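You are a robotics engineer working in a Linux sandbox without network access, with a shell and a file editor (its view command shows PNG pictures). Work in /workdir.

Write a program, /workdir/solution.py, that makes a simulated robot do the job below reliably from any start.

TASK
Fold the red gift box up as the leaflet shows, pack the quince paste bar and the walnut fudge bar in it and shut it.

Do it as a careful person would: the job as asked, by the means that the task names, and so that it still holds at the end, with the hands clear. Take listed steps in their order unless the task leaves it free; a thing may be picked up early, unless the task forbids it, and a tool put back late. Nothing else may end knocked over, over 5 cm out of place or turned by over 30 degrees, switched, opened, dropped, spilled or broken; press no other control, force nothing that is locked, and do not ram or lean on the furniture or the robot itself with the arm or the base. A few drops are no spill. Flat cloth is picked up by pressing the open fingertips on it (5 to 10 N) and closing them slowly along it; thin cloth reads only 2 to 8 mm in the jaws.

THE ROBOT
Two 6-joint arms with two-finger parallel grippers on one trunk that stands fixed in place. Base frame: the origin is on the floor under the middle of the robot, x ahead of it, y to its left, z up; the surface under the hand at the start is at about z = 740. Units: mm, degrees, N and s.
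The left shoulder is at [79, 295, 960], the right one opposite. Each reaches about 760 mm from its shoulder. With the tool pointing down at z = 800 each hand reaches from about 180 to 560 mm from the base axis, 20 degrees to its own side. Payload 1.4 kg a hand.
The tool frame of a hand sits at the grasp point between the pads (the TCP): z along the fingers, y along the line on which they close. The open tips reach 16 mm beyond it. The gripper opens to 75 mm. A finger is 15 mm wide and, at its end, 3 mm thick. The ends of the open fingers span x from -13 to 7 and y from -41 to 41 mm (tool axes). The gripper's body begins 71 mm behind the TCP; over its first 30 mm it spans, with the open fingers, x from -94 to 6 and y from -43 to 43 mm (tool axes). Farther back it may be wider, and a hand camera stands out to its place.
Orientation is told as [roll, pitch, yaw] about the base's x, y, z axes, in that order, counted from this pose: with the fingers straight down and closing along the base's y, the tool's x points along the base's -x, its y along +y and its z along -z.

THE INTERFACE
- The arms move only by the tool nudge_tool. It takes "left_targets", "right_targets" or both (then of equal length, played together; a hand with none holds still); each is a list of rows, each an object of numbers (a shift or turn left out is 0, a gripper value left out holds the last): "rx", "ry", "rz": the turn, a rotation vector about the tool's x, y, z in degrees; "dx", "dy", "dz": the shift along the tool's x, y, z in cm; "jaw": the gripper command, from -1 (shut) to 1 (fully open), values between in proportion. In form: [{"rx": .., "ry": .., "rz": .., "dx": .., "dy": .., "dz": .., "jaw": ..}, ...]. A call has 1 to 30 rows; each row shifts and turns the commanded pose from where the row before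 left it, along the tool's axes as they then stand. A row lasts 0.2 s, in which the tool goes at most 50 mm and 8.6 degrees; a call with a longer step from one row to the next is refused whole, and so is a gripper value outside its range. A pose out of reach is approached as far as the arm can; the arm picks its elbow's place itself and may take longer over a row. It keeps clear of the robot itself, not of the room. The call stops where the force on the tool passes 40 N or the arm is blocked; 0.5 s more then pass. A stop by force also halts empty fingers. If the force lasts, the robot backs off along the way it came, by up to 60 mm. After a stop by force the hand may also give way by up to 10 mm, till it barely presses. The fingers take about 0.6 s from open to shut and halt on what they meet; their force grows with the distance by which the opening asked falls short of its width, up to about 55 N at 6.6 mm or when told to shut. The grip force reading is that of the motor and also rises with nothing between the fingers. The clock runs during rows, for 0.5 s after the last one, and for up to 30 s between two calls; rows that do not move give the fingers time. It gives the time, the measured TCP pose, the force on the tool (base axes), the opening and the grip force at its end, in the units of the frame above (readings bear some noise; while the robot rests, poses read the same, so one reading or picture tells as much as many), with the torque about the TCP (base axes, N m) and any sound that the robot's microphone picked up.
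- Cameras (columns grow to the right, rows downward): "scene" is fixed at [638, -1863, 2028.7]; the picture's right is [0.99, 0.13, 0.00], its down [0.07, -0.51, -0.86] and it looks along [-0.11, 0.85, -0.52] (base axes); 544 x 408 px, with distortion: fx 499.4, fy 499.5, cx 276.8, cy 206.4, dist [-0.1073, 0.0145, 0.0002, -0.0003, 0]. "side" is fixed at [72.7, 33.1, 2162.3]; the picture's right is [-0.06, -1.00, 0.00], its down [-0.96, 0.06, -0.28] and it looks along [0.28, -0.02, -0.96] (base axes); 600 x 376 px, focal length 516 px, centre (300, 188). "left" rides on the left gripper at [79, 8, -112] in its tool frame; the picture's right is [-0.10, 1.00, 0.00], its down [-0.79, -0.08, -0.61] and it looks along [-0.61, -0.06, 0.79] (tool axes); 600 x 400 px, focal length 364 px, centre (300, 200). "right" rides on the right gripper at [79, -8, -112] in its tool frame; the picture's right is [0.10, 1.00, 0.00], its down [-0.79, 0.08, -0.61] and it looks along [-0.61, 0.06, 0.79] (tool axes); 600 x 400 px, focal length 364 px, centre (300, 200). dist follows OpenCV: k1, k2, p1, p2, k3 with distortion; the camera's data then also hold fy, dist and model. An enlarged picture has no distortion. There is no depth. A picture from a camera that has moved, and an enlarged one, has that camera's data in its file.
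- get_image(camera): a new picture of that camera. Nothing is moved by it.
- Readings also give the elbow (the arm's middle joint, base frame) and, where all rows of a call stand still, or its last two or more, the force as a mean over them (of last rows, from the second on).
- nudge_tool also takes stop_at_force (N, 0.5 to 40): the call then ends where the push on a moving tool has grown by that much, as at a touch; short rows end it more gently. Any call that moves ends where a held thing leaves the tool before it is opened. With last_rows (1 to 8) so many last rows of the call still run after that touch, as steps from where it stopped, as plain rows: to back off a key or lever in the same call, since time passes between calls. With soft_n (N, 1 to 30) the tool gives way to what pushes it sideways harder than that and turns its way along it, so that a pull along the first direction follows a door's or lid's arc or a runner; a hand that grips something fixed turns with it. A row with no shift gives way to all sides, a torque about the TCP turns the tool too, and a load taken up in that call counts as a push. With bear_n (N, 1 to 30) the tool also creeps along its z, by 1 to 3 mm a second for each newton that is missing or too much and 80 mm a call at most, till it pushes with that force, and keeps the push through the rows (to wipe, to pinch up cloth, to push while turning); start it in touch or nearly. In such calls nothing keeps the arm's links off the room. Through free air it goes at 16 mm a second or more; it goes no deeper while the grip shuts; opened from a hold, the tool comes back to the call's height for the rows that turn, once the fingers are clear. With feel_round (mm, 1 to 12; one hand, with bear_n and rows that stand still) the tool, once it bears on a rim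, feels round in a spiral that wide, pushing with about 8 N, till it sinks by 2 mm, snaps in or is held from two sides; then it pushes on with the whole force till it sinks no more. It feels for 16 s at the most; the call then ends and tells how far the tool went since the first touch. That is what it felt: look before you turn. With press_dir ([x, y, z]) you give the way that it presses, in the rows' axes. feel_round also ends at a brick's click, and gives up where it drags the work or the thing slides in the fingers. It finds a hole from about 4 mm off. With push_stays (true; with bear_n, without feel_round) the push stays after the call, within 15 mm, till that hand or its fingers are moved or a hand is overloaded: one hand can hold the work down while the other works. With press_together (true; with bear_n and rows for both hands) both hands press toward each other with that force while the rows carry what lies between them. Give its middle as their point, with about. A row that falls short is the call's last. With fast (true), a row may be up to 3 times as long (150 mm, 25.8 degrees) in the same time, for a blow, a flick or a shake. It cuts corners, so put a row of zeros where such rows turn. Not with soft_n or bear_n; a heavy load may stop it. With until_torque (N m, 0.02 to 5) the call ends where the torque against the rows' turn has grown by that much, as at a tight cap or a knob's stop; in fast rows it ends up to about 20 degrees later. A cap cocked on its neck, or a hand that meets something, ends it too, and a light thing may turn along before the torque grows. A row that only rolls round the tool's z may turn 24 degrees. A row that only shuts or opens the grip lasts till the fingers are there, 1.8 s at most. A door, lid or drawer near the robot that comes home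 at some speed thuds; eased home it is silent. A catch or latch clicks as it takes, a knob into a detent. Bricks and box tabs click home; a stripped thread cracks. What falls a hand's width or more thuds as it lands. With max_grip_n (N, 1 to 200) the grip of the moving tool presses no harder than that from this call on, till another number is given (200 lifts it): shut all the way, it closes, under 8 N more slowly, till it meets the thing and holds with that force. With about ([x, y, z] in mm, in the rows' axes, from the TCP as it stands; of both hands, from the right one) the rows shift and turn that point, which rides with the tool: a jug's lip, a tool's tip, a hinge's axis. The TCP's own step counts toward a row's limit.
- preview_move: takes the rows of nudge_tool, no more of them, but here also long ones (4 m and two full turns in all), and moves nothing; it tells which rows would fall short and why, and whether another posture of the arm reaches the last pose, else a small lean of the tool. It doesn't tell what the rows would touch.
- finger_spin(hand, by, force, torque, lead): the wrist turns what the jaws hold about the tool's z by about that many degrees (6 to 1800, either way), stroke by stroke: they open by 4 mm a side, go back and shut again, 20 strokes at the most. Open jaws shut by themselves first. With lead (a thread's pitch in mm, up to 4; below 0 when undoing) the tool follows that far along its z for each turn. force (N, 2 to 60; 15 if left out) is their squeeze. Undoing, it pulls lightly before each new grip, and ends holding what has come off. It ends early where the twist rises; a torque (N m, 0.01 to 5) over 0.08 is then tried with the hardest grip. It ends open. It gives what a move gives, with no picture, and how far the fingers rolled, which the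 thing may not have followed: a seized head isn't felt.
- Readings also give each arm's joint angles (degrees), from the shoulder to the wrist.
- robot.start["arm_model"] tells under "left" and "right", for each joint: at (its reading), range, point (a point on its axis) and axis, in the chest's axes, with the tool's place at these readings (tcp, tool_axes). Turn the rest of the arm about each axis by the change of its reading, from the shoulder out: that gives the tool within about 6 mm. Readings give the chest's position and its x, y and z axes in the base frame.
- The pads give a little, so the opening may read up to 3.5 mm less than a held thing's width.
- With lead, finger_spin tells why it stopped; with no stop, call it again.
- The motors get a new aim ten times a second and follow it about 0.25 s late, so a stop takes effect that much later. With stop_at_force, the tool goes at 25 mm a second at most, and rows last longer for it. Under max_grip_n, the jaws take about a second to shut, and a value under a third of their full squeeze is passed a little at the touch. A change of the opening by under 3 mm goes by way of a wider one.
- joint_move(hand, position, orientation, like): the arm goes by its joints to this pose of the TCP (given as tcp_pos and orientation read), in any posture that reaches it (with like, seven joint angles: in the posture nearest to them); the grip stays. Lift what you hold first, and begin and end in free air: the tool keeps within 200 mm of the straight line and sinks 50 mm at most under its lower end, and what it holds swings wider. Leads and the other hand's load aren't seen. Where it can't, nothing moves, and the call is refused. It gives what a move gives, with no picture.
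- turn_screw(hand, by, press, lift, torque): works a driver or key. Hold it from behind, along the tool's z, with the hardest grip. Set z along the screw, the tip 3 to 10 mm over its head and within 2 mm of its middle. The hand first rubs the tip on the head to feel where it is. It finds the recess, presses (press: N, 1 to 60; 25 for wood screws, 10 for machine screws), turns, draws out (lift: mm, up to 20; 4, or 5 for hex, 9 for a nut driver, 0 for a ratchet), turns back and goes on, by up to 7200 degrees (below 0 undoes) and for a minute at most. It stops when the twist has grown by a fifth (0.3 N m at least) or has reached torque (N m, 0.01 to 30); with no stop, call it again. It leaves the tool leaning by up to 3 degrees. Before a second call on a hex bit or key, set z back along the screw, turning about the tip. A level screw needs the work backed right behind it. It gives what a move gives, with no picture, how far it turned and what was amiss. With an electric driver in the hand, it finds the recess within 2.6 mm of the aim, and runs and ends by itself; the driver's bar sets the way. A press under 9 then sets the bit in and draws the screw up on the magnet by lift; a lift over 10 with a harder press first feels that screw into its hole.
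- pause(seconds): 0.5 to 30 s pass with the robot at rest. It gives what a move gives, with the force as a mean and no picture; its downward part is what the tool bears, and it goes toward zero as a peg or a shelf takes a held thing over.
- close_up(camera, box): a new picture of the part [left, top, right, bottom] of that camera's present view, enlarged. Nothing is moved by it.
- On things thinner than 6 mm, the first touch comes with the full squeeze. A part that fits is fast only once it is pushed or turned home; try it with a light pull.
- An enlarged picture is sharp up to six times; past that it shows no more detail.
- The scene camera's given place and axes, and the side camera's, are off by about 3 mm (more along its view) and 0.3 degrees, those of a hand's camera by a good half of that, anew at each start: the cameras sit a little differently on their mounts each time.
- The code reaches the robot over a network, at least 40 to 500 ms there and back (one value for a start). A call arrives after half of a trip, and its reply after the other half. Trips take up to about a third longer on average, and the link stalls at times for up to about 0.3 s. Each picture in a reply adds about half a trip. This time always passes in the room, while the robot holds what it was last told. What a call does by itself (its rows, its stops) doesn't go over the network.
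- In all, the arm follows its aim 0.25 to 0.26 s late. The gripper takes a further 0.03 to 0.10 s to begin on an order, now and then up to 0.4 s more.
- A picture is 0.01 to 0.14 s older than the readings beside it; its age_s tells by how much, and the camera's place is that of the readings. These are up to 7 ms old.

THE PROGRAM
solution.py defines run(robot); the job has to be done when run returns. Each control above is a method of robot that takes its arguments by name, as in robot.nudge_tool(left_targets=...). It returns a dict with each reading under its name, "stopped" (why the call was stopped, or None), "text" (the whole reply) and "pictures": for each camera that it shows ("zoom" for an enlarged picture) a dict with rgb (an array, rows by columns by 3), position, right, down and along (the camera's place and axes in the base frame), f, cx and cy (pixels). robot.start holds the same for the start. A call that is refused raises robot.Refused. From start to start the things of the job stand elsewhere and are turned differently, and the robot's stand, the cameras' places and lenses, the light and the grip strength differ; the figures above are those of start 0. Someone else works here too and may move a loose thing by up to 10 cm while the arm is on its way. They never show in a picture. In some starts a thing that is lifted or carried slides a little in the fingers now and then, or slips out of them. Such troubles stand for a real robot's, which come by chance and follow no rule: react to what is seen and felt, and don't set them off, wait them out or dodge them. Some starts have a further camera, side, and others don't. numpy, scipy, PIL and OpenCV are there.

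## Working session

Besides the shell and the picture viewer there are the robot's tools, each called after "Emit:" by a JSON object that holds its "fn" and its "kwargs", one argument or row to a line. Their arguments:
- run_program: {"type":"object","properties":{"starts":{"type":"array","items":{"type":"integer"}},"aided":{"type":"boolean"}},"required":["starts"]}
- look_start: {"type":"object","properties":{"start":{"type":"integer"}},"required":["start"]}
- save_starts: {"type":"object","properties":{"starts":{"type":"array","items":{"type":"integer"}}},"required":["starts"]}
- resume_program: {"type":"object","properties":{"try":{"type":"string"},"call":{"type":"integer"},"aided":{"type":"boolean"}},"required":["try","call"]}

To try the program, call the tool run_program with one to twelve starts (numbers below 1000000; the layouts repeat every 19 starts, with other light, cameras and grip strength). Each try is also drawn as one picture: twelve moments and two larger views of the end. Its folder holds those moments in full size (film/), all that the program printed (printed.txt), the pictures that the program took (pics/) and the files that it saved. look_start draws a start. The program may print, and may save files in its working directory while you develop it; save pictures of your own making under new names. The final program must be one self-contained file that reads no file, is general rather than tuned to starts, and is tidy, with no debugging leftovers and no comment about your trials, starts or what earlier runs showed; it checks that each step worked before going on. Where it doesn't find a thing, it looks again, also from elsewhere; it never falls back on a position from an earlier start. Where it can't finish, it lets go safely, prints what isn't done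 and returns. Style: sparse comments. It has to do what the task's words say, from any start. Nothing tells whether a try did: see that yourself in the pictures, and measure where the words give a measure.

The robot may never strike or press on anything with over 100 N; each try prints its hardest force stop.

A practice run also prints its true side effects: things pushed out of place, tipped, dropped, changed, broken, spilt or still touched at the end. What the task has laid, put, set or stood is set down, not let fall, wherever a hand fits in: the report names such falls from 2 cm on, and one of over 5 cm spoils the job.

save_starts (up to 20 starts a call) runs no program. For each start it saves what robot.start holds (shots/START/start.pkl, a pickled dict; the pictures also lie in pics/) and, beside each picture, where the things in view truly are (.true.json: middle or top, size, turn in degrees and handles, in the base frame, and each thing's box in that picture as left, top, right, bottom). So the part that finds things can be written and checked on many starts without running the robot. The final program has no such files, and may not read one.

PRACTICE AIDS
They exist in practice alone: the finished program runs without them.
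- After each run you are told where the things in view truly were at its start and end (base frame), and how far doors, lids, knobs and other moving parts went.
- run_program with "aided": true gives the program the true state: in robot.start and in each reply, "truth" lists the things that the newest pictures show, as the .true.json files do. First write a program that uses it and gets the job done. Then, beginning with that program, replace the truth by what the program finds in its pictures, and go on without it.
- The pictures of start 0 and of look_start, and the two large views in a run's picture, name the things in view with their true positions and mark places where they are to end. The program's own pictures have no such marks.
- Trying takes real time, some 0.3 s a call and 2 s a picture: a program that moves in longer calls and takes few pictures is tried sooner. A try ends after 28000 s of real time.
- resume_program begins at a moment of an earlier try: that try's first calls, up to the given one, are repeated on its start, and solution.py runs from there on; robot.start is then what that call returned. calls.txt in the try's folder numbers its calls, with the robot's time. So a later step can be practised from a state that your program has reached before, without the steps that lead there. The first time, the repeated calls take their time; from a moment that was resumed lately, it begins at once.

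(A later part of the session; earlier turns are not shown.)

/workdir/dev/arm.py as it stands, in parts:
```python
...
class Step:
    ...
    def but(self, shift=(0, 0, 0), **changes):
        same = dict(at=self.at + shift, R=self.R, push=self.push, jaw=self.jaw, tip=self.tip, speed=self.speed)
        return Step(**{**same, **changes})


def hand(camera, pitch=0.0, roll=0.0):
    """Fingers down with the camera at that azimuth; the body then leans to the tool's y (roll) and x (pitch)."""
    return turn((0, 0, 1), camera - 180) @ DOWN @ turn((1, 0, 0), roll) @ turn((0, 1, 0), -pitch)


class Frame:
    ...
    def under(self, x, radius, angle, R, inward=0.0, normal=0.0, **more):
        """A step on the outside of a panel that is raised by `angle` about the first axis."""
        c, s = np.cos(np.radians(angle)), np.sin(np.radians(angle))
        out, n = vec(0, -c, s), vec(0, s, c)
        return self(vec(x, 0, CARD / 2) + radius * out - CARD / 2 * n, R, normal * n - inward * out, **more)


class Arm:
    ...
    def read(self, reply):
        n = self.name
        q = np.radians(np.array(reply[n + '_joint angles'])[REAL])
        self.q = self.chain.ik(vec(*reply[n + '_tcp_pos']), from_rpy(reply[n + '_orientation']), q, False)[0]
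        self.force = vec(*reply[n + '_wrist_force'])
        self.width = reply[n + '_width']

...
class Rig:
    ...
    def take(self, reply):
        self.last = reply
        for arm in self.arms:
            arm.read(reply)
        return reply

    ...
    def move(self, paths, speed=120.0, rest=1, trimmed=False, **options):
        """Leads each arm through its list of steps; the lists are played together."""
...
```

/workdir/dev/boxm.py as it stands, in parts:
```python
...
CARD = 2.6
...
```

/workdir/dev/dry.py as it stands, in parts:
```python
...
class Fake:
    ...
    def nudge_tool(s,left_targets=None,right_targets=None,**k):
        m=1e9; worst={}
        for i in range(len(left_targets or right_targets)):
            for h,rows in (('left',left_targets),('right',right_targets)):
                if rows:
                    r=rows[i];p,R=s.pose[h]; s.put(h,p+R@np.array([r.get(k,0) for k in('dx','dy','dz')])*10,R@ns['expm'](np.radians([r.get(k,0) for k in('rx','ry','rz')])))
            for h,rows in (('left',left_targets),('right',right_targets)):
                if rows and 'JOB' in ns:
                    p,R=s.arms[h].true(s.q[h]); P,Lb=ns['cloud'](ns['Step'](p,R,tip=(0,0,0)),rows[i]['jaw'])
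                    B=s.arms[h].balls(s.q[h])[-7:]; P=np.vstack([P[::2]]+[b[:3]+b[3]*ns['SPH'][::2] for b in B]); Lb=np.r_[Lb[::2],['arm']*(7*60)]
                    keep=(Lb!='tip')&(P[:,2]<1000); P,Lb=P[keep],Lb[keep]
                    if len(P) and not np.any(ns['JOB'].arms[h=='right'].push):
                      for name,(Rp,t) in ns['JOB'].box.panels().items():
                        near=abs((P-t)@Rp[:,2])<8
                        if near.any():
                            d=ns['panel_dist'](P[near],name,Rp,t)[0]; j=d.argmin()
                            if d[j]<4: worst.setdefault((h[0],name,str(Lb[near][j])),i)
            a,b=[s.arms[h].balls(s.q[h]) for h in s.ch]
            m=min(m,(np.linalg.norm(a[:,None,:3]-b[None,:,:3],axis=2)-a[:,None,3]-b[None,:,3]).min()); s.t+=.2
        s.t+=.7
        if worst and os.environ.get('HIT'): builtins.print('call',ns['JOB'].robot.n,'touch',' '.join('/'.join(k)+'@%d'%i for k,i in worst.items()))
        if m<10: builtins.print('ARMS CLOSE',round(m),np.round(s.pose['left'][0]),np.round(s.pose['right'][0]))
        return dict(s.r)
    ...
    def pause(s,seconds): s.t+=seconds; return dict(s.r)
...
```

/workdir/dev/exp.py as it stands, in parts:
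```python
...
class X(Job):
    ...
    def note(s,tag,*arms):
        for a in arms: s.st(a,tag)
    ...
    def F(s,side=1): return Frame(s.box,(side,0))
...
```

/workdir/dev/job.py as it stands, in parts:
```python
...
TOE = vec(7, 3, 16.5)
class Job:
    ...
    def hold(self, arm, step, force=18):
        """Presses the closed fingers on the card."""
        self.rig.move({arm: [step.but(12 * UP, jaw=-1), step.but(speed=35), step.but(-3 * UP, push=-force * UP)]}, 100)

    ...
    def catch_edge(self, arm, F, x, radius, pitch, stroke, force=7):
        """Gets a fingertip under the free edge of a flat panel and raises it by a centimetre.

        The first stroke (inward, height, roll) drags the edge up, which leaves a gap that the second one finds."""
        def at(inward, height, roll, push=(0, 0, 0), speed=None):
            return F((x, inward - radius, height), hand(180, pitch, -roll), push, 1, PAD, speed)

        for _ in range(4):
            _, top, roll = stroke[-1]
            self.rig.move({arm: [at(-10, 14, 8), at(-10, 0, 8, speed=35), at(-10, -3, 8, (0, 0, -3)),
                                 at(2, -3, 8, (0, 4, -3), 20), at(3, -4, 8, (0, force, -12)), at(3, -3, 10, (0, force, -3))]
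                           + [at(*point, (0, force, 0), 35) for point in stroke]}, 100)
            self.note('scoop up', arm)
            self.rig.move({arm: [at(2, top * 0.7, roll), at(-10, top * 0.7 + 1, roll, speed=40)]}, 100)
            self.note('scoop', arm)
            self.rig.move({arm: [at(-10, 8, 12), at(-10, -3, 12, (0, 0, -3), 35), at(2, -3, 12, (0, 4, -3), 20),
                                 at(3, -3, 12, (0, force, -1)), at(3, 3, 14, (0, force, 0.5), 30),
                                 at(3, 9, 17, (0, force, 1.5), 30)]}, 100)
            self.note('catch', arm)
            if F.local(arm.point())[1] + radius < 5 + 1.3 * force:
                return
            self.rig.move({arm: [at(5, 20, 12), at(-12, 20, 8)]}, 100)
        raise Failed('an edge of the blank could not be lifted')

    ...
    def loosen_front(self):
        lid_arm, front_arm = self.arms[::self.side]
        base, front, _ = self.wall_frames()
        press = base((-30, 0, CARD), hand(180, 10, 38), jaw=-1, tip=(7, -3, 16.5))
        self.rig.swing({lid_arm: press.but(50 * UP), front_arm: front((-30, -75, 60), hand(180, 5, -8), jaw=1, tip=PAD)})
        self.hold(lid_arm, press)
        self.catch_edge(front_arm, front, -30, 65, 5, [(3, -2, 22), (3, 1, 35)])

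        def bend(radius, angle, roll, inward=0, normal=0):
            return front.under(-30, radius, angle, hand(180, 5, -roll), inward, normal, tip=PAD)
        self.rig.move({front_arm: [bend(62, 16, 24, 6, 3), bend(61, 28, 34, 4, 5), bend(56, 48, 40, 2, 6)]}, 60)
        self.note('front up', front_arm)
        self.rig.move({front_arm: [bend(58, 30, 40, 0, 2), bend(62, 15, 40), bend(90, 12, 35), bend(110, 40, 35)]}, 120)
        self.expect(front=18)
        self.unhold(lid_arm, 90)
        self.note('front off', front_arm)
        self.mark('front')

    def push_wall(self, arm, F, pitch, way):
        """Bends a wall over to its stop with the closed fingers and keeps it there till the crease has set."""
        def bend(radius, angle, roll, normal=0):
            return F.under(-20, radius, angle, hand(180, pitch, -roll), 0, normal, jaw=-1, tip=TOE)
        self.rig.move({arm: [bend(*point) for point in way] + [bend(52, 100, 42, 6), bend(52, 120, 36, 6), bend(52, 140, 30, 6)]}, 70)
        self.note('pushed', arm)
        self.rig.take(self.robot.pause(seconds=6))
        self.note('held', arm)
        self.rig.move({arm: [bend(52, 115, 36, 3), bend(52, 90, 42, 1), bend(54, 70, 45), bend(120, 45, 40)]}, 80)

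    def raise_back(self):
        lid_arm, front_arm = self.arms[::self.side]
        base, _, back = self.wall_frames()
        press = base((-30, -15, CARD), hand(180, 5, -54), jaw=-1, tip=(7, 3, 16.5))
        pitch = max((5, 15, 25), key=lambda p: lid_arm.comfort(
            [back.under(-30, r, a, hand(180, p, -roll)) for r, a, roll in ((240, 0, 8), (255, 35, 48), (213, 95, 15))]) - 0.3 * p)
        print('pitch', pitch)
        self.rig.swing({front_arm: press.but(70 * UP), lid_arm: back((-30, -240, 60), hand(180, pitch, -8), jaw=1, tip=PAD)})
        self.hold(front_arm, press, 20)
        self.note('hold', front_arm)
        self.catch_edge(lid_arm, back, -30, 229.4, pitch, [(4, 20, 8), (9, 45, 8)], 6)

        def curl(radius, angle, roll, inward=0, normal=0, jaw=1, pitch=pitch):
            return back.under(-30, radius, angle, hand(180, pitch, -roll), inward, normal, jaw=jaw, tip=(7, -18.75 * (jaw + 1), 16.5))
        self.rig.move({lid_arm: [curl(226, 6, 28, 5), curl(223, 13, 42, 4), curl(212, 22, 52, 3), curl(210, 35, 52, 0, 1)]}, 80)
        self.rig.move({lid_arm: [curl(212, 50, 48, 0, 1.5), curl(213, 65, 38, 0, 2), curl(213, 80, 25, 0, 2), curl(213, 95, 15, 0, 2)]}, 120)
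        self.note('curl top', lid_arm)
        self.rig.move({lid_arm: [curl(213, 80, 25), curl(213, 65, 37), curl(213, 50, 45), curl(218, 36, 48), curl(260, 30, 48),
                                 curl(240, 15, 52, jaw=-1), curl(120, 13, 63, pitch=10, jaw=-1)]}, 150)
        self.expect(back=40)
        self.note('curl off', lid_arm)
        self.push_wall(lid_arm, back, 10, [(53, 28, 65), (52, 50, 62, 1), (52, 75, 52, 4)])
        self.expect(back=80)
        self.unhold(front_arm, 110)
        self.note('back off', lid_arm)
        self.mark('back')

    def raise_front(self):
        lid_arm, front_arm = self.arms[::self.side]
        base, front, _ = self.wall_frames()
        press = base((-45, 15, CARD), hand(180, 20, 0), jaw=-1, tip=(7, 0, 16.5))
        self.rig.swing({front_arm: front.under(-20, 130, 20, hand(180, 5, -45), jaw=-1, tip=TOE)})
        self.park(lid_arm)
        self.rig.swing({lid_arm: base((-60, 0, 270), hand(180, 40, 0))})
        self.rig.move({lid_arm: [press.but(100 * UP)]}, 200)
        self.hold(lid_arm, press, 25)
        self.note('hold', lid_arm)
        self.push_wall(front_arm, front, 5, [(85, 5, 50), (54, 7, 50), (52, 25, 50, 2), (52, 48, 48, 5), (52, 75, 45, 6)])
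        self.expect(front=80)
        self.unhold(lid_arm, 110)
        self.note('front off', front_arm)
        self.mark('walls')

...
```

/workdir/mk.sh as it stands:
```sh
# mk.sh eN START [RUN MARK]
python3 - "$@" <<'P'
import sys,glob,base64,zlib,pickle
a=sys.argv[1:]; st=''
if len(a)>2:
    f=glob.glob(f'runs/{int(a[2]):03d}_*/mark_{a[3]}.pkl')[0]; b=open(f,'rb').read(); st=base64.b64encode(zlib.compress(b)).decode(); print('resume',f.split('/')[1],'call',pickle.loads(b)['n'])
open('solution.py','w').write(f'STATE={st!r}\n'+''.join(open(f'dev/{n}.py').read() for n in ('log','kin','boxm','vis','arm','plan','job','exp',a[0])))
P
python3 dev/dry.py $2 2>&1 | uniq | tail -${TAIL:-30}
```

Emit:
{"fn": "resume_program", "kwargs": {
  "try": "028_start17",
  "call": 40,
  "aided": true
}}

```text
start 17: the program crashed; ended at 167 s after 26 calls; force stops 0; side effects: gift box is still touched; picture: runs/041_start17/film.png
truly, at the start (base frame, mm): red gift box middle [458.0, -45.0, 741.0], turned -49.0 degrees; quince paste bar middle [435.0, 341.0, 749.0], turned -130.0 degrees; red gift box inside top [461.0, -43.0, 743.0], turned -49.0 degrees; walnut fudge bar middle [392.0, -300.0, 749.0], turned -36.0 degrees; red gift box left inner wall middle [333.0, 101.0, 741.0], turned to 0.0 degrees (shut 90.0, open 0.0); red gift box left wall top middle [356.0, 74.0, 741.0], turned to 0.0 degrees (shut 90.0, open 0.0); red gift box left front ear middle [322.0, -18.0, 741.0], turned to -0.0 degrees (shut 90.0, open 0.0); red gift box left outer wall middle [379.0, 47.0, 741.0], turned to -0.0 degrees (shut 90.0, open 0.0); red gift box left back ear middle [452.0, 93.0, 741.0], turned to 0.0 degrees (shut 90.0, open 0.0); red gift box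 front wall middle [392.0, -101.0, 741.0], turned to 0.0 degrees (shut 90.0, open 0.0); red gift box left lid wing middle [522.0, 143.0, 741.0], turned to 0.0 degrees (shut 90.0, open 0.0); red gift box back wall middle [524.0, 11.0, 741.0], turned to -0.0 degrees (shut 90.0, open 0.0); red gift box right front ear middle [464.0, -183.0, 741.0], turned to -0.0 degrees (shut 90.0, open 0.0); red gift box lid middle [588.0, 66.0, 741.0], turned to -0.0 degrees (shut 90.0, open 0.0); red gift box right outer wall middle [536.0, -137.0, 741.0], turned to -0.0 degrees (shut 90.0, open 0.0)
truly, at the end (base frame, mm): red gift box middle [443.0, -33.0, 741.0], turned -19.0 degrees; quince paste bar middle [435.0, 341.0, 749.0], turned -130.0 degrees; red gift box inside top [444.0, -29.0, 743.0], turned -19.0 degrees; walnut fudge bar middle [392.0, -300.0, 749.0], turned -36.0 degrees; red gift box back wall middle [463.0, 26.0, 773.0], turned to 76.0 degrees (shut 90.0, open 0.0); red gift box front wall middle [415.0, -114.0, 742.0], turned to 0.0 degrees (shut 90.0, open 0.0); red gift box left outer wall middle [329.0, 7.0, 741.0], turned to 0.0 degrees (shut 90.0, open 0.0); red gift box left back ear middle [361.0, 62.0, 772.0], turned to -1.4 degrees (shut 90.0, open 0.0); red gift box left front ear middle [312.0, -77.0, 742.0], turned to 0.0 degrees (shut 90.0, open 0.0); red gift box left wall top middle [295.0, 19.0, 742.0], turned to -0.0 degrees (shut 90.0, open 0.0); red gift box lid middle [470.0, 45.0, 855.0], turned to -0.2 degrees (shut 90.0, open 0.0); red gift box left lid wing middle [375.0, 78.0, 855.0], turned to 1.1 degrees (shut 90.0, open 0.0); red gift box right front ear middle [518.0, -149.0, 742.0], turned to 0.1 degrees (shut 90.0, open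 0.0); red gift box left inner wall middle [262.0, 31.0, 742.0], turned to -0.0 degrees (shut 90.0, open 0.0); red gift box right outer wall middle [557.0, -72.0, 741.0], turned to 0.0 degrees (shut 90.0, open 0.0); red gift box right back ear middle [566.0, -10.0, 772.0], turned to -1.4 degrees (shut 90.0, open 0.0)
truly, parts that move: red gift box left inner wall turns from 90 (shut) to 0 (open) degrees: 0 at the start, 0 to 0 on the way, -0 at the end; red gift box left wall top turns from 90 (shut) to 0 (open) degrees: 0 at the start, 0 to 0 on the way, -0 at the end; red gift box left front ear turns from 90 (shut) to 0 (open) degrees: -0 at the start, -0 to -0 on the way, 0 at the end; red gift box left outer wall turns from 90 (shut) to 0 (open) degrees: -0 at the start, -0 to -0 on the way, 0 at the end; red gift box left back ear turns from 90 (shut) to 0 (open) degrees: 0 at the start, -1.8 to 0 on the way, -1.4 at the end; red gift box front wall turns from 90 (shut) to 0 (open) degrees: 0 at the start, 0 to 10.1 on the way, 0 at the end; red gift box left lid wing turns from 90 (shut) to 0 (open) degrees: 0 at the start, 0 to 1.1 on the way, 1.1 at the end; red gift box back wall turns from 90 (shut) to 0 (open) degrees: -0 at the start, -0 to 135.3 on the way, 76 at the end
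.1 back=1.3 lid=1.5 tuck=0.9 wingR=0.7 box 443,-33,741 -19 0
curl top l 55 tip (-37 29 214) err (6 6 0) rot (0 -1 0) F (-6 3 -3) w75.0 | wingL=1.1 back=88 lid=10 tuck=4 wingR=0.7 box 443,-32,741 -19 0
curl off l 56 tip (-34 169 29) err (1 0 -2) rot (0 0 1) F (-6 -3 2) w0.2 | wingL=1.1 back=37 lid=0.8 tuck=1.4 wingR=0.7 box 443,-32,741 -19 0
pushed l 57 tip (-24 19 34) err (4 -5 2) rot (-1 -1 0) F (-4 5 4) w0.2 | bearL=-0.7 wingL=1.1 back=135 lid=-1.3 wingR=0.7 bearR=-0.7 box 443,-32,741 -19 0
held l 58 tip (-24 18 33) err (4 -4 2) rot (-1 -1 0) F (-5 5 5) w0.2 | bearL=-1.8 wingL=1.1 back=135 lid=-2.1 wingR=0.7 bearR=-1.8 box 443,-32,741 -19 0
back off l 60 tip (-25 140 83) err (3 -1 2) rot (0 -1 0) F (-1 0 -2) w0.2 | bearL=-1.4 wingL=1.1 back=76 wingR=0.7 bearR=-1.4 box 443,-33,741 -19 0
MARK back 60
hold l 65 tip (-54 16 -8) err (8 -2 8) rot (0 -1 1) F (-3 0 29) w0.2 | bearL=-1.4 wingL=1.1 back=76 wingR=0.7 bearR=-1.4 box 443,-33,741 -19 0
real time 143.8 calls 66
Traceback (most recent call last):
  File "solution.py", line 848, in run
    try: go(robot)
         ~~^^^^^^^
  File "solution.py", line 920, in go
    x=X(robot); x.loosen_front(); x.raise_back(); x.raise_front(); x.turn_box(Box(410,0,-90))
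                                                  ~~~~~~~~~~~~~^^
  File "solution.py", line 805, in raise_front
    self.push_wall(front_arm, front, 5, [(85, 5, 50), (54, 7, 50), (52, 25, 50, 2), (52, 48, 48, 5), (52, 75, 45, 6)])
    ~~~~~~~~~~~~~~^^^^^^^^^^^^^^^^^^^^^^^^^^^^^^^^^^^^^^^^^^^^^^^^^^^^^^^^^^^^^^^^^^^^^^^^^^^^^^^^^^^^^^^^^^^^^^^^^^^^
  File "solution.py", line 762, in push_wall
    self.rig.move({arm: [bend(*point) for point in way] + [bend(52, 100, 42, 6), bend(52, 120, 36, 6), bend(52, 140, 30, 6)]}, 70)
    ~~~~~~~~~~~~~^^^^^^^^^^^^^^^^^^^^^^^^^^^^^^^^^^^^^^^^^^^^^^^^^^^^^^^^^^^^^^^^^^^^^^^^^^^^^^^^^^^^^^^^^^^^^^^^^^^^^^^^^^^^^^^^^
  File "solution.py", line 539, in move
    return self.play(rows, **options)
           ~~~~~~~~~^^^^^^^^^^^^^^^^^
  File "solution.py", line 510, in play
    raise Failed([l for l in reply['text'].split('\n') if 'out of reach' in l][0])
<run_path>.Failed: right hand out of reach, approached as far as the arm can: row 19 (row 19: the arm would meet the other arm; short by 10.0 mm and 4.0 degrees)
```

```bash
cd /workdir && cat runs/041_start17/printed.txt | head -40
```

```text
scoop up r 43 tip (-32 -116 1) err (4 0 0) rot (0 -1 0) F (3 -2 -3) w74.9 | front=1.0 box 443,-34,741 -19 0
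scoop r 44 tip (-31 -128 1) err (3 0 1) rot (0 0 0) F (2 3 -1) w74.8 | front=1.0 box 443,-34,741 -19 0
catch r 45 tip (-33 -115 11) err (5 -1 -2) rot (0 -1 0) F (3 -2 -3) w74.9 | front=10 box 443,-34,741 -19 0
front up r 46 tip (-32 -69 61) err (3 -24 -19) rot (-5 -1 -2) F (3 2 -1) w74.9 |  box 443,-34,741 -19 0
front off r 48 tip (-28 -142 72) err (1 3 -1) rot (1 0 0) F (0 0 -2) w74.9 |  box 442,-33,742 -19 0
MARK front 48
pitch 25
hold r 50 tip (-29 -14 -2) err (-1 -2 1) rot (-2 2 0) F (-1 -5 20) w0.0 |  box 443,-33,741 -19 0
scoop up l 51 tip (-34 274 43) err (-1 0 2) rot (0 0 0) F (0 7 -2) w75.0 | back=5 lid=7 tuck=2.4 box 443,-33,741 -19 0
scoop l 52 tip (-37 292 32) err (2 1 0) rot (0 0 1) F (-6 -2 0) w75.0 | wingL=1.1 tuck=1.0 box 443,-33,741 -19 0
catch l 53 tip (-30 277 10) err (-5 3 -1) rot (1 1 0) F (2 5 -3) w75.0 | wingL=1.1 back=1.3 lid=1.5 tuck=0.9 wingR=0.7 box 443,-33,741 -19 0
curl top l 55 tip (-37 29 214) err (6 6 0) rot (0 -1 0) F (-6 3 -3) w75.0 | wingL=1.1 back=88 lid=10 tuck=4 wingR=0.7 box 443,-32,741 -19 0
curl off l 56 tip (-34 169 29) err (1 0 -2) rot (0 0 1) F (-6 -3 2) w0.2 | wingL=1.1 back=37 lid=0.8 tuck=1.4 wingR=0.7 box 443,-32,741 -19 0
pushed l 57 tip (-24 19 34) err (4 -5 2) rot (-1 -1 0) F (-4 5 4) w0.2 | bearL=-0.7 wingL=1.1 back=135 lid=-1.3 wingR=0.7 bearR=-0.7 box 443,-32,741 -19 0
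held l 58 tip (-24 18 33) err (4 -4 2) rot (-1 -1 0) F (-5 5 5) w0.2 | bearL=-1.8 wingL=1.1 back=135 lid=-2.1 wingR=0.7 bearR=-1.8 box 443,-32,741 -19 0
back off l 60 tip (-25 140 83) err (3 -1 2) rot (0 -1 0) F (-1 0 -2) w0.2 | bearL=-1.4 wingL=1.1 back=76 wingR=0.7 bearR=-1.4 box 443,-33,741 -19 0
MARK back 60
hold l 65 tip (-54 16 -8) err (8 -2 8) rot (0 -1 1) F (-3 0 29) w0.2 | bearL=-1.4 wingL=1.1 back=76 wingR=0.7 bearR=-1.4 box 443,-33,741 -19 0
real time 143.8 calls 66
Traceback (most recent call last):
  File "solution.py", line 848, in run
    try: go(robot)
         ~~^^^^^^^
  File "solution.py", line 920, in go
    x=X(robot); x.loosen_front(); x.raise_back(); x.raise_front(); x.turn_box(Box(410,0,-90))
                                                  ~~~~~~~~~~~~~^^
  File "solution.py", line 805, in raise_front
    self.push_wall(front_arm, front, 5, [(85, 5, 50), (54, 7, 50), (52, 25, 50, 2), (52, 48, 48, 5), (52, 75, 45, 6)])
    ~~~~~~~~~~~~~~^^^^^^^^^^^^^^^^^^^^^^^^^^^^^^^^^^^^^^^^^^^^^^^^^^^^^^^^^^^^^^^^^^^^^^^^^^^^^^^^^^^^^^^^^^^^^^^^^^^^
  File "solution.py", line 762, in push_wall
    self.rig.move({arm: [bend(*point) for point in way] + [bend(52, 100, 42, 6), bend(52, 120, 36, 6), bend(52, 140, 30, 6)]}, 70)
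    ~~~~~~~~~~~~~^^^^^^^^^^^^^^^^^^^^^^^^^^^^^^^^^^^^^^^^^^^^^^^^^^^^^^^^^^^^^^^^^^^^^^^^^^^^^^^^^^^^^^^^^^^^^^^^^^^^^^^^^^^^^^^^^
  File "solution.py", line 539, in move
    return self.play(rows, **options)
           ~~~~~~~~~^^^^^^^^^^^^^^^^^
  File "solution.py", line 510, in play
```

View /workdir/runs/041_start17/film.png

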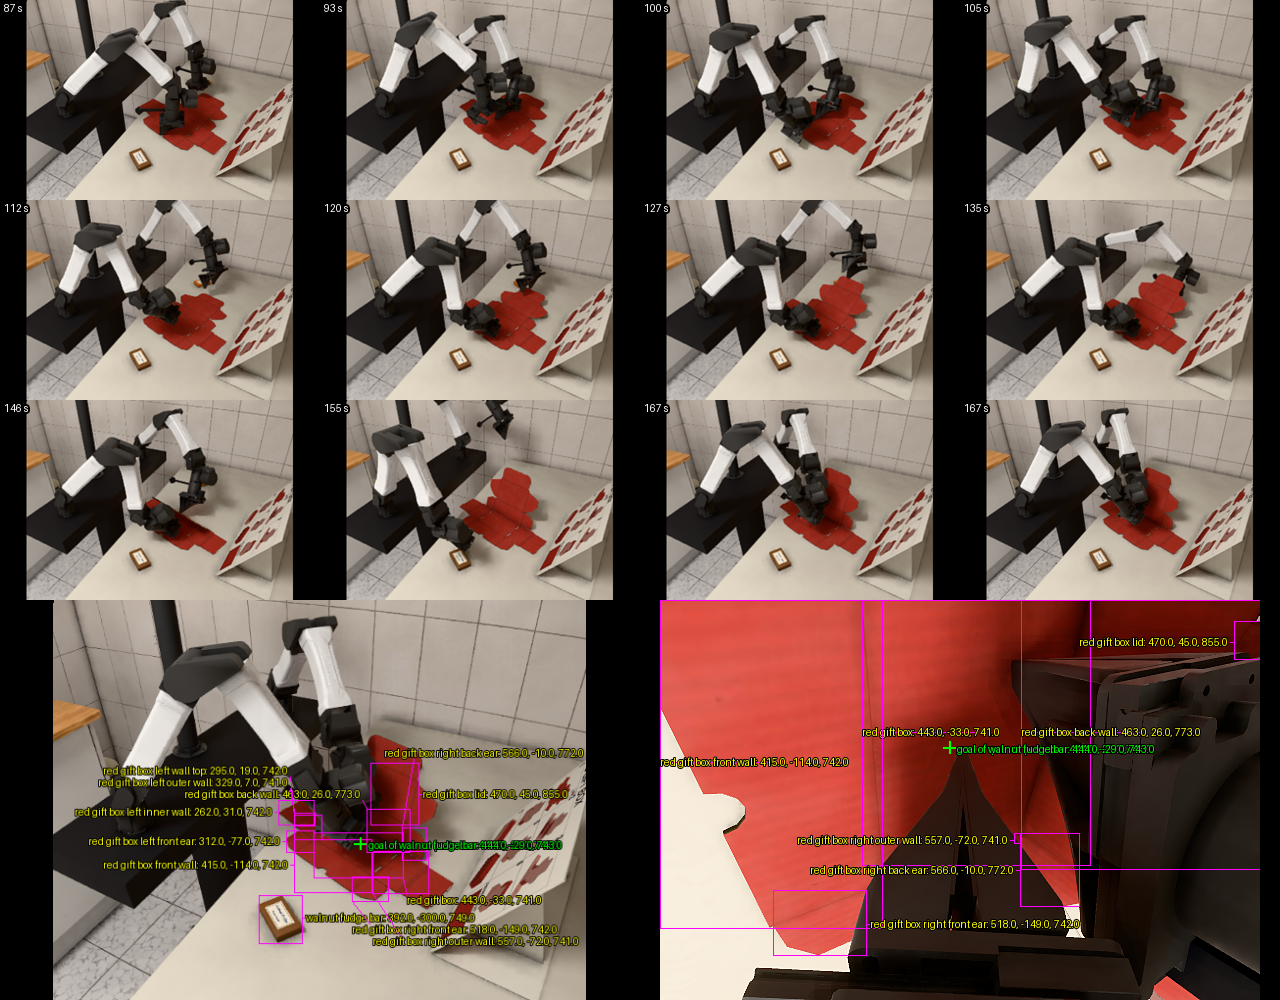

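```bash
cd /workdir && python3 - <<'P'
s=open('dev/job.py').read()
s=s.replace("""at(3, -3, 12, (0, force, -1)), at(3, 3, 14, (0, force, 0.5), 30),
                                 at(3, 9, 17, (0, force, 1.5), 30)]}, 100)""","""at(3, -3, 12, (0, force, -1)), at(3, 0, 19, (0, force, 0), 30),
                                 at(3, 4, 28, (0, force, 0.5), 30), at(3, 9, 36, (0, force, 1.5), 30)]}, 100)""")
s=s.replace("[bend(62, 16, 24, 6, 3), bend(61, 28, 34, 4, 5), bend(56, 48, 40, 2, 6)]","[bend(62, 16, 42, 7, 3), bend(61, 28, 45, 6, 5), bend(58, 50, 42, 4, 6)]")
s=s.replace("[curl(226, 6, 28, 5), curl(223, 13, 42, 4)","[curl(226, 6, 40, 5), curl(223, 13, 46, 4)")
old=s[s.index("        def bend(radius, angle, roll, normal=0):"):s.index("    def raise_back")]
new='''        def bend(radius, angle, roll, normal=0):
            return F.under(-20, radius, angle, hand(180, pitch, -roll), 0.4 * normal, normal, jaw=-1, tip=TOE)
        self.rig.move({arm: [bend(*point) for point in way] + [bend(54, 100, 46, 6), bend(54, 120, 44, 6.5), bend(54, 146, 42, 7)]}, 70)
        self.note('pushed', arm)
        self.rig.take(self.robot.pause(seconds=7))
        self.note('held', arm)
        self.rig.move({arm: [bend(54, 120, 44, 3), bend(54, 95, 45, 1), bend(54, 72, 45).but(speed=20), bend(120, 45, 40)]}, 60)

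'''
s=s.replace(old,new)
s=s.replace("press = base((-45, 15, CARD), hand(180, 20, 0), jaw=-1, tip=(7, 0, 16.5))","press = base((-35, 24, CARD), hand(180, 20, 0), jaw=-1, tip=(7, 0, 16.5))")
s=s.replace("self.hold(lid_arm, press, 25)","self.hold(lid_arm, press, 17)")
s=s.replace("(52, 48, 48, 5), (52, 75, 45, 6)])","(52, 48, 48, 5), (52, 75, 47, 6)])")
open('dev/job.py','w').write(s)
P
sed -i 's/if m<10: builtins/if m<20: builtins/' dev/dry.py; HIT=1 sh mk.sh e16 17 28 S
```

```text
resume 028_start17 call 40
call 48 touch l/base/fing@0 l/back/fing@0 l/lid/body@0
call 59 touch l/lid/body@5 l/tuck/body@6 l/lid/fing@8 l/tuck/wrist@8 l/tuck/fing@14
call 60 touch r/front/fing@0 r/fearL/cam@0 r/base/fing@1 r/front/body@3
call 69 touch l/base/fing@0 l/back/fing@0 l/lid/body@0 l/bearL/body@0 l/outerL/fing@0 l/back/body@1 l/wingL/body@1
call 72 touch l/front/fing@2
call 73 touch l/front/fing@8
sim time 107.80000000000067
```

Emit:
{"fn": "resume_program", "kwargs": {
  "try": "028_start17",
  "call": 40,
  "aided": true
}}

```text
start 17: the program ran to its end; ended at 199 s after 34 calls; force stops 0; side effects: none; picture: runs/042_start17/film.png
truly, at the start (base frame, mm): red gift box middle [458.0, -45.0, 741.0], turned -49.0 degrees; quince paste bar middle [435.0, 341.0, 749.0], turned -130.0 degrees; red gift box inside top [461.0, -43.0, 743.0], turned -49.0 degrees; walnut fudge bar middle [392.0, -300.0, 749.0], turned -36.0 degrees; red gift box left inner wall middle [333.0, 101.0, 741.0], turned to 0.0 degrees (shut 90.0, open 0.0); red gift box left wall top middle [356.0, 74.0, 741.0], turned to 0.0 degrees (shut 90.0, open 0.0); red gift box left front ear middle [322.0, -18.0, 741.0], turned to -0.0 degrees (shut 90.0, open 0.0);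 red gift box left outer wall middle [379.0, 47.0, 741.0], turned to -0.0 degrees (shut 90.0, open 0.0); red gift box left back ear middle [452.0, 93.0, 741.0], turned to 0.0 degrees (shut 90.0, open 0.0); red gift box front wall middle [392.0, -101.0, 741.0], turned to 0.0 degrees (shut 90.0, open 0.0); red gift box left lid wing middle [522.0, 143.0, 741.0], turned to 0.0 degrees (shut 90.0, open 0.0); red gift box back wall middle [524.0, 11.0, 741.0], turned to -0.0 degrees (shut 90.0, open 0.0); red gift box right front ear middle [464.0, -183.0, 741.0], turned to -0.0 degrees (shut 90.0, open 0.0); red gift box lid middle [588.0, 66.0, 741.0], turned to -0.0 degrees (shut 90.0, open 0.0); red gift box right outer wall middle [536.0, -137.0, 741.0], turned to -0.0 degrees (shut 90.0, open 0.0)
truly, at the end (base frame, mm): red gift box middle [433.0, -36.0, 741.0], turned -15.0 degrees; quince paste bar middle [435.0, 341.0, 749.0], turned -130.0 degrees; red gift box inside top [434.0, -33.0, 743.0], turned -15.0 degrees; walnut fudge bar middle [392.0, -300.0, 749.0], turned -36.0 degrees; red gift box left lid wing middle [374.0, 131.0, 815.0], turned to 0.8 degrees (shut 90.0, open 0.0); red gift box left back ear middle [349.0, 68.0, 761.0], turned to 0.0 degrees (shut 90.0, open 0.0); red gift box lid middle [472.0, 104.0, 815.0], turned to 0.7 degrees (shut 90.0, open 0.0); red gift box left outer wall middle [316.0, -4.0, 742.0], turned to 0.0 degrees (shut 90.0, open 0.0); red gift box back wall middle [454.0, 40.0, 762.0], turned to 38.4 degrees (shut 90.0, open 0.0); red gift box left wall top middle [282.0, 5.0, 742.0], turned to -0.0 degrees (shut 90.0, open 0.0); red gift box tuck flap middle [488.0, 164.0, 867.0], turned to 1.4 degrees (shut 90.0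, open 0.0); red gift box left inner wall middle [248.0, 15.0, 742.0], turned to -0.0 degrees (shut 90.0, open 0.0); red gift box left front ear middle [305.0, -89.0, 742.0], turned to 0.0 degrees (shut 90.0, open 0.0); red gift box right lid wing middle [569.0, 77.0, 815.0], turned to 0.3 degrees (shut 90.0, open 0.0); red gift box front wall middle [410.0, -120.0, 742.0], turned to 0.6 degrees (shut 90.0, open 0.0); red gift box right back ear middle [559.0, 10.0, 761.0], turned to 0.1 degrees (shut 90.0, open 0.0)
truly, parts that move: red gift box left inner wall turns from 90 (shut) to 0 (open) degrees: 0 at the start, 0 to 0 on the way, -0 at the end; red gift box left wall top turns from 90 (shut) to 0 (open) degrees: 0 at the start, 0 to 0 on the way, -0 at the end; red gift box left front ear turns from 90 (shut) to 0 (open) degrees: -0 at the start, -0 to -0 on the way, 0 at the end; red gift box left outer wall turns from 90 (shut) to 0 (open) degrees: -0 at the start, -0 to -0 on the way, 0 at the end; red gift box left back ear turns from 90 (shut) to 0 (open) degrees: 0 at the start, 0 to 0 on the way, 0 at the end; red gift box front wall turns from 90 (shut) to 0 (open) degrees: 0 at the start, 0 to 6.8 on the way, 0.6 at the end; red gift box left lid wing turns from 90 (shut) to 0 (open) degrees: 0 at the start, 0 to 0.8 on the way, 0.8 at the end; red gift box back wall turns from 90 (shut) to 0 (open) degrees: -0 at the start, -0 to 87.9 on the way, 38.4 at the end
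32 -70 64) err (4 -22 -19) rot (-5 -1 -2) F (1 0 -2) w74.9 |  box 443,-34,741 -19 0
front off r 48 tip (-28 -142 73) err (1 2 -2) rot (1 0 0) F (0 0 -2) w74.9 |  box 443,-33,742 -19 0
MARK front 48
pitch 25
hold r 50 tip (-29 -14 -2) err (-1 -2 1) rot (-2 2 0) F (-3 -6 21) w0.0 |  box 443,-33,741 -19 0
scoop up l 51 tip (-33 274 43) err (-1 0 2) rot (1 0 0) F (0 6 -2) w74.9 | back=5 lid=7 tuck=2.3 box 443,-33,741 -19 0
scoop l 52 tip (-37 292 33) err (1 1 0) rot (0 0 1) F (-6 -1 0) w74.9 | wingL=0.8 tuck=1.0 box 443,-33,741 -19 0
catch l 53 tip (-30 271 16) err (-5 9 -7) rot (2 1 1) F (-4 1 1) w74.9 | wingL=0.8 back=3 lid=3 tuck=1.1 box 443,-33,741 -19 0
curl top l 55 tip (-36 31 214) err (6 6 0) rot (0 -1 0) F (-6 2 -2) w74.9 | wingL=0.8 back=88 lid=10 tuck=4 box 443,-33,741 -19 0
curl off l 56 tip (-37 170 27) err (4 1 0) rot (0 -1 0) F (-2 0 2) w0.1 | wingL=0.8 back=37 lid=0.8 tuck=1.4 box 443,-33,741 -19 0
pushed l 57 tip (-22 50 2) err (2 -40 31) rot (-8 -1 -3) F (0 9 8) w0.1 | wingL=0.8 back=80 lid=0.9 tuck=1.4 box 443,-33,741 -19 0
held l 58 tip (-22 50 2) err (2 -40 31) rot (-8 -1 -3) F (-1 11 9) w0.1 | wingL=0.8 back=80 lid=0.9 tuck=1.4 box 443,-33,741 -19 0
back off l 60 tip (-26 142 80) err (4 -2 6) rot (0 -1 0) F (1 1 -2) w0.1 | wingL=0.8 back=54 lid=2.0 tuck=1.0 box 442,-33,742 -19 0
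MARK back 60
hold l 65 tip (-28 32 -2) err (3 0 1) rot (1 0 1) F (-5 1 22) w0.1 | front=0.6 wingL=0.8 back=39 lid=0.7 tuck=1.4 box 433,-37,741 -15 0
pushed r 66 tip (-20 -19 5) err (9 16 27) rot (5 -1 1) F (-3 -1 2) w0.0 | front=0.6 wingL=0.8 back=39 lid=0.7 tuck=1.4 box 433,-37,741 -15 0
held r 67 tip (-20 -18 5) err (8 16 27) rot (5 -1 1) F (-2 -2 2) w0.0 | front=0.6 wingL=0.8 back=39 lid=0.7 tuck=1.4 box 433,-37,741 -15 0
front off r 69 tip (-25 -135 84) err (7 2 1) rot (0 -1 0) F (1 1 -2) w0.0 | front=0.6 wingL=0.8 back=38 lid=0.7 tuck=1.4 box 433,-36,741 -15 0
MARK walls 69
around l 71 tip (-47 -60 45) err (2 1 3) rot (0 0 0) F (0 -1 1) w56.3 | front=0.6 wingL=0.8 back=38 lid=0.7 tuck=1.4 box 433,-36,741 -15 0
gripped l 72 tip (-47 -60 45) err (2 1 3) rot (0 0 0) F (-1 2 0) w0.0 | front=0.6 wingL=0.8 back=38 lid=0.7 tuck=1.4 box 433,-36,741 -15 0
turned l 73 tip (-107 59 42) err (6 -2 6) rot (0 -1 1) F (3 -2 0) w0.0 | front=0.6 wingL=0.8 back=38 lid=0.7 tuck=1.4 box 433,-36,741 -15 0
let go l 74 tip (-104 58 132) err (4 0 -2) rot (0 -1 1) F (-1 0 -2) w49.2 | front=0.6 wingL=0.8 back=38 lid=0.7 tuck=1.4 box 433,-36,741 -15 0
MARK A 74
real time 174.5 calls 74
```

```bash
cd /workdir && cat $(ls -d runs/* | tail -1)/printed.txt | cut -c1-200 | head -40
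```

```text
scoop up r 43 tip (-34 -116 1) err (5 0 0) rot (0 -2 0) F (3 -2 -2) w74.9 | front=1.0 box 443,-34,741 -19 0
scoop r 44 tip (-31 -128 1) err (3 -1 1) rot (0 -1 0) F (2 2 -3) w74.8 | front=1.0 box 443,-34,741 -19 0
catch r 45 tip (-35 -115 8) err (6 0 1) rot (0 -1 0) F (3 -2 -4) w74.9 | front=7 box 443,-34,741 -19 0
front up r 46 tip (-32 -70 64) err (4 -22 -19) rot (-5 -1 -2) F (1 0 -2) w74.9 |  box 443,-34,741 -19 0
front off r 48 tip (-28 -142 73) err (1 2 -2) rot (1 0 0) F (0 0 -2) w74.9 |  box 443,-33,742 -19 0
MARK front 48
pitch 25
hold r 50 tip (-29 -14 -2) err (-1 -2 1) rot (-2 2 0) F (-3 -6 21) w0.0 |  box 443,-33,741 -19 0
scoop up l 51 tip (-33 274 43) err (-1 0 2) rot (1 0 0) F (0 6 -2) w74.9 | back=5 lid=7 tuck=2.3 box 443,-33,741 -19 0
scoop l 52 tip (-37 292 33) err (1 1 0) rot (0 0 1) F (-6 -1 0) w74.9 | wingL=0.8 tuck=1.0 box 443,-33,741 -19 0
catch l 53 tip (-30 271 16) err (-5 9 -7) rot (2 1 1) F (-4 1 1) w74.9 | wingL=0.8 back=3 lid=3 tuck=1.1 box 443,-33,741 -19 0
curl top l 55 tip (-36 31 214) err (6 6 0) rot (0 -1 0) F (-6 2 -2) w74.9 | wingL=0.8 back=88 lid=10 tuck=4 box 443,-33,741 -19 0
curl off l 56 tip (-37 170 27) err (4 1 0) rot (0 -1 0) F (-2 0 2) w0.1 | wingL=0.8 back=37 lid=0.8 tuck=1.4 box 443,-33,741 -19 0
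pushed l 57 tip (-22 50 2) err (2 -40 31) rot (-8 -1 -3) F (0 9 8) w0.1 | wingL=0.8 back=80 lid=0.9 tuck=1.4 box 443,-33,741 -19 0
held l 58 tip (-22 50 2) err (2 -40 31) rot (-8 -1 -3) F (-1 11 9) w0.1 | wingL=0.8 back=80 lid=0.9 tuck=1.4 box 443,-33,741 -19 0
back off l 60 tip (-26 142 80) err (4 -2 6) rot (0 -1 0) F (1 1 -2) w0.1 | wingL=0.8 back=54 lid=2.0 tuck=1.0 box 442,-33,742 -19 0
MARK back 60
hold l 65 tip (-28 32 -2) err (3 0 1) rot (1 0 1) F (-5 1 22) w0.1 | front=0.6 wingL=0.8 back=39 lid=0.7 tuck=1.4 box 433,-37,741 -15 0
pushed r 66 tip (-20 -19 5) err (9 16 27) rot (5 -1 1) F (-3 -1 2) w0.0 | front=0.6 wingL=0.8 back=39 lid=0.7 tuck=1.4 box 433,-37,741 -15 0
held r 67 tip (-20 -18 5) err (8 16 27) rot (5 -1 1) F (-2 -2 2) w0.0 | front=0.6 wingL=0.8 back=39 lid=0.7 tuck=1.4 box 433,-37,741 -15 0
front off r 69 tip (-25 -135 84) err (7 2 1) rot (0 -1 0) F (1 1 -2) w0.0 | front=0.6 wingL=0.8 back=38 lid=0.7 tuck=1.4 box 433,-36,741 -15 0
MARK walls 69
around l 71 tip (-47 -60 45) err (2 1 3) rot (0 0 0) F (0 -1 1) w56.3 | front=0.6 wingL=0.8 back=38 lid=0.7 tuck=1.4 box 433,-36,741 -15 0
gripped l 72 tip (-47 -60 45) err (2 1 3) rot (0 0 0) F (-1 2 0) w0.0 | front=0.6 wingL=0.8 back=38 lid=0.7 tuck=1.4 box 433,-36,741 -15 0
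turned l 73 tip (-107 59 42) err (6 -2 6) rot (0 -1 1) F (3 -2 0) w0.0 | front=0.6 wingL=0.8 back=38 lid=0.7 tuck=1.4 box 433,-36,741 -15 0
let go l 74 tip (-104 58 132) err (4 0 -2) rot (0 -1 1) F (-1 0 -2) w49.2 | front=0.6 wingL=0.8 back=38 lid=0.7 tuck=1.4 box 433,-36,741 -15 0
MARK A 74
real time 174.5 calls 74
```

```bash
cd /workdir && ls runs/035_start17 runs | head -70 | tr '\n' ' '; for r in 032 033 034 035; do echo == $r; cut -c1-170 runs/${r}_*/printed.txt | head -14; done; cat dev/e15.py
```

```text
runs: 002_start0 003_start0 004_start16 005_start16 006_start16 007_start16 008_start16 010_start12 011_start12 012_start12 013_start12 014_start12 015_start12 016_start12 017_start12 018_start12 019_start12 020_start12 021_start12 022_start12 023_start12 024_start12 025_start12 026_start12 027_start12 028_start17 029_start17 030_start17 031_start17 032_start17 033_start17 034_start17 035_start17 036_start17 037_start17 038_start17 039_start17 040_start17 041_start17 042_start17  runs/035_start17: calls.txt film film.png log.pkl mark_front.pkl printed.txt solution.py == 032
== 170 10 20 7
hard r 43 tip (-41 -105 -1) err (7 -12 -3) rot (-2 -1 2) F (0 -8 19) w74.3 | topR=0.4 box 444,-34,741 -19 0
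8 r 44 tip (-43 -105 -2) err (9 -12 -1) rot (-2 -2 0) F (3 0 15) w74.9 | topR=0.4 box 444,-34,741 -19 0
20 r 45 tip (-42 -105 1) err (9 -12 -4) rot (-2 -2 -1) F (1 0 8) w75.0 | topR=0.4 box 444,-34,741 -19 0
32 r 46 tip (-42 -105 3) err (8 -10 -6) rot (-2 -1 -1) F (1 -1 4) w75.0 | topR=0.4 box 444,-34,741 -19 0
42 r 47 tip (-42 -100 2) err (8 -11 -5) rot (-3 -1 -2) F (0 -1 4) w75.0 | topR=0.4 box 444,-34,741 -19 0
 +3s r 48 tip (-42 -100 2) err (8 -11 -5) rot (-3 -1 -2) F (1 -2 5) w75.0 | topR=0.4 box 444,-34,741 -19 0
0.0
off r 49 tip (-32 -136 20) err (-1 0 0) rot (0 0 0) F (0 0 -2) w75.0 | topR=0.4 box 444,-34,741 -19 0
== 180 0 20 7
hard r 50 tip (-41 -106 0) err (6 -10 -4) rot (-1 -2 1) F (0 -8 17) w74.2 | topR=0.4 box 444,-34,741 -19 0
8 r 51 tip (-42 -106 -1) err (7 -10 -2) rot (-1 -2 0) F (3 1 16) w74.8 | topR=0.4 box 444,-34,741 -19 0
20 r 52 tip (-41 -106 1) err (6 -10 -4) rot (-2 -1 0) F (2 -1 8) w74.8 | topR=0.4 box 444,-34,741 -19 0
32 r 53 tip (-41 -105 3) err (6 -9 -6) rot (-2 -1 -1) F (3 -2 3) w74.9 | topR=0.4 box 444,-34,741 -19 0
== 033
== 170 10 20 7
hard r 43 tip (-37 -117 -5) err (3 0 1) rot (1 -1 1) F (2 -5 18) w75.2 | topR=0.4 box 444,-34,741 -19 0
12 r 44 tip (-38 -117 -4) err (4 0 1) rot (0 0 0) F (3 -1 16) w75.2 | front=0.3 topR=0.4 box 444,-34,741 -19 0
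22 r 45 tip (-37 -117 -2) err (3 0 -1) rot (0 0 0) F (3 -4 8) w75.2 | front=0.6 topR=0.4 box 444,-34,741 -19 0
32 r 46 tip (-37 -116 0) err (3 2 -3) rot (0 0 0) F (2 -4 4) w75.2 | front=0.9 topR=0.4 box 444,-34,741 -19 0
42 r 47 tip (-37 -116 -1) err (3 5 -2) rot (1 -1 0) F (-1 -11 13) w75.2 | front=1.1 topR=0.4 box 444,-34,741 -19 0
 +3s r 48 tip (-37 -116 -1) err (3 5 -2) rot (1 -1 1) F (-1 -11 14) w75.2 | front=1.1 topR=0.4 box 444,-34,741 -19 0
1.1
off r 49 tip (-31 -137 21) err (-2 1 -1) rot (0 0 0) F (1 0 -2) w75.2 | front=1.2 topR=0.4 box 444,-34,741 -19 0
== 180 0 20 7
hard r 50 tip (-36 -117 -5) err (1 1 1) rot (1 -1 0) F (0 -6 16) w75.2 | front=0.6 topR=0.4 box 444,-34,741 -19 0
12 r 51 tip (-37 -117 -4) err (2 1 1) rot (1 0 0) F (3 -1 15) w75.2 | front=0.9 topR=0.4 box 444,-34,741 -19 0
22 r 52 tip (-37 -117 -1) err (2 1 -2) rot (1 -1 0) F (4 -2 7) w75.2 | front=1.2 topR=0.4 box 444,-34,741 -19 0
32 r 53 tip (-37 -117 0) err (2 3 -3) rot (1 -1 0) F (4 -4 4) w75.2 | front=1.2 topR=0.4 box 444,-34,741 -19 0
== 034
== 180 0 8 12 7
scoop r 43 tip (-35 -130 2) err (1 2 1) rot (0 -1 0) F (1 0 -2) w75.2 | front=0.9 topR=0.4 box 444,-34,741 -19 0
in r 44 tip (-38 -117 -1) err (4 0 -2) rot (1 -1 0) F (-1 -7 0) w75.2 | front=0.9 topR=0.4 box 444,-34,741 -19 0
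8 r 45 tip (-39 -116 9) err (5 -1 0) rot (0 -1 0) F (4 -2 -3) w75.2 | front=8.6 topR=0.4 box 444,-34,741 -19 0
42 r 46 tip (-40 -101 41) err (6 -1 1) rot (0 -1 -1) F (4 -2 -2) w75.2 | front=40.7 topR=0.4 box 444,-34,741 -19 0
off r 47 tip (-31 -136 39) err (-3 0 -9) rot (0 1 0) F (-3 -2 0) w75.2 | front=15.7 topR=0.4 box 444,-34,741 -19 0
real time 22.7 calls 47
== 035
scoop r 43 tip (-30 -129 1) err (1 2 2) rot (1 -1 0) F (-1 -1 -2) w74.9 | front=1 box 443,-34,741 -19 0
catch r 44 tip (-33 -115 9) err (5 0 0) rot (0 -1 0) F (3 -1 -3) w74.9 | front=9 box 443,-34,741 -19 0
front up r 45 tip (-33 -43 53) err (4 -4 -2) rot (0 -1 0) F (-3 -6 1) w38.0 | front=103 box 443,-34,741 -19 0
front off r 47 tip (-29 -101 124) err (1 1 -1) rot (1 0 0) F (1 0 -3) w0.0 | front=51 box 442,-33,742 -19 0
MARK front 47
scoop l 50 tip (-28 286 2) err (-2 5 1) rot (2 1 -1) F (8 2 0) w74.5 | front=51 box 442,-33,741 -19 0
catch l 51 tip (-27 277 16) err (-3 4 -7) rot (1 1 0) F (-9 2 1) w75.0 | front=51 back=2 lid=2 box 442,-33,741 -19 0
REACH left [502. 235. 790.] 2.527082158422344 [ -0.  87.   8. 100.  54. -27.]
REACH left [502. 235. 790.] 22.00176432693147 [ -2.  85.  14. 101.  49. -31.]
REACH left [502. 235. 790.] 30.528112531880307 [ -3.  85.  14. 105.  44. -35.]
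REACH left [495. 214. 820.] 6.262613253040723 [ -3.  76.  32.  98.  43. -35.]
REACH left [495. 214. 820.] 18.178824559703017 [ -3.  75.  32.  99.  41. -36.]
REACH left [495. 214. 820.] 26.39333284994424 [ -2.  75.  32. 101.  40. -37.]
REACH left [487. 190. 860.] 0.009127059193130761 [ -1.  76.  25. 104.  40. -35.]
def go(robot):
    x=X(robot); L,R=x.L,x.R; rig=x.rig
    lid,fr=x.arms[::x.side]; U=-35
    def arc(F,r,th,rad,tan,Hh,tip,**k):
        t=np.radians(th); e=vec(0,-np.cos(t),np.sin(t)); n=vec(0,np.sin(t),np.cos(t))
        return F(vec(U,-54.1,1.3)+r*e-1.3*n,Hh,-rad*e+tan*n,tip=tip,**k)
    for cam,pitch,r0,r1,N in PAR:
        F=x.F(x.side); H=lambda roll: hand(cam,pitch,-roll); T=(0,-37.5,16.5)
        print('==',cam,pitch,r0,r1,N)
        x.mv(fr,[F((U,-127,12),H(r0),jaw=1,tip=T),F((U,-127,0),H(r0),tip=T,speed=35),F((U,-127,-3),H(r0),(0,0,-3),tip=T),
                 F((U,-117,-3),H(r0),(0,4,-3),tip=T,speed=20),F((U,-116,-4),H(r0),(0,N,-12),tip=T),
                 F((U,-116,-3),H(20),(0,N,-6),tip=T),F((U,-116,-1),H(35),(0,N,-1),tip=T),F((U,-116,1),H(35),(0,0,0),tip=T),F((U,-127,3),H(30),tip=T)],100,'scoop')
        x.mv(fr,[F((U,-127,2),H(r1),tip=T),F((U,-127,-3),H(r1),(0,0,-3),tip=T,speed=35),F((U,-117,-3),H(r1),(0,4,-3),tip=T,speed=20),F((U,-116,-3),H(r1),(0,N,-1),tip=T)],100,'in')
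        x.mv(fr,[arc(F,62,th,N,th/4.5,H(r1+th/2),T) for th in (3,8)],30,8)
        if x.T['front']>4 or DRY:
            x.mv(fr,[arc(F,62,th,N,min(5,th/4.5),H(r1+th/2),T) for th in (12,20,30,42)],50,42)
        x.mv(fr,[arc(F,65,x.T['front']*.6,0,0,H(20),T),F((U,-135,30),H(15),tip=T)],80,'off')
        if x.T['front']>5: break
```

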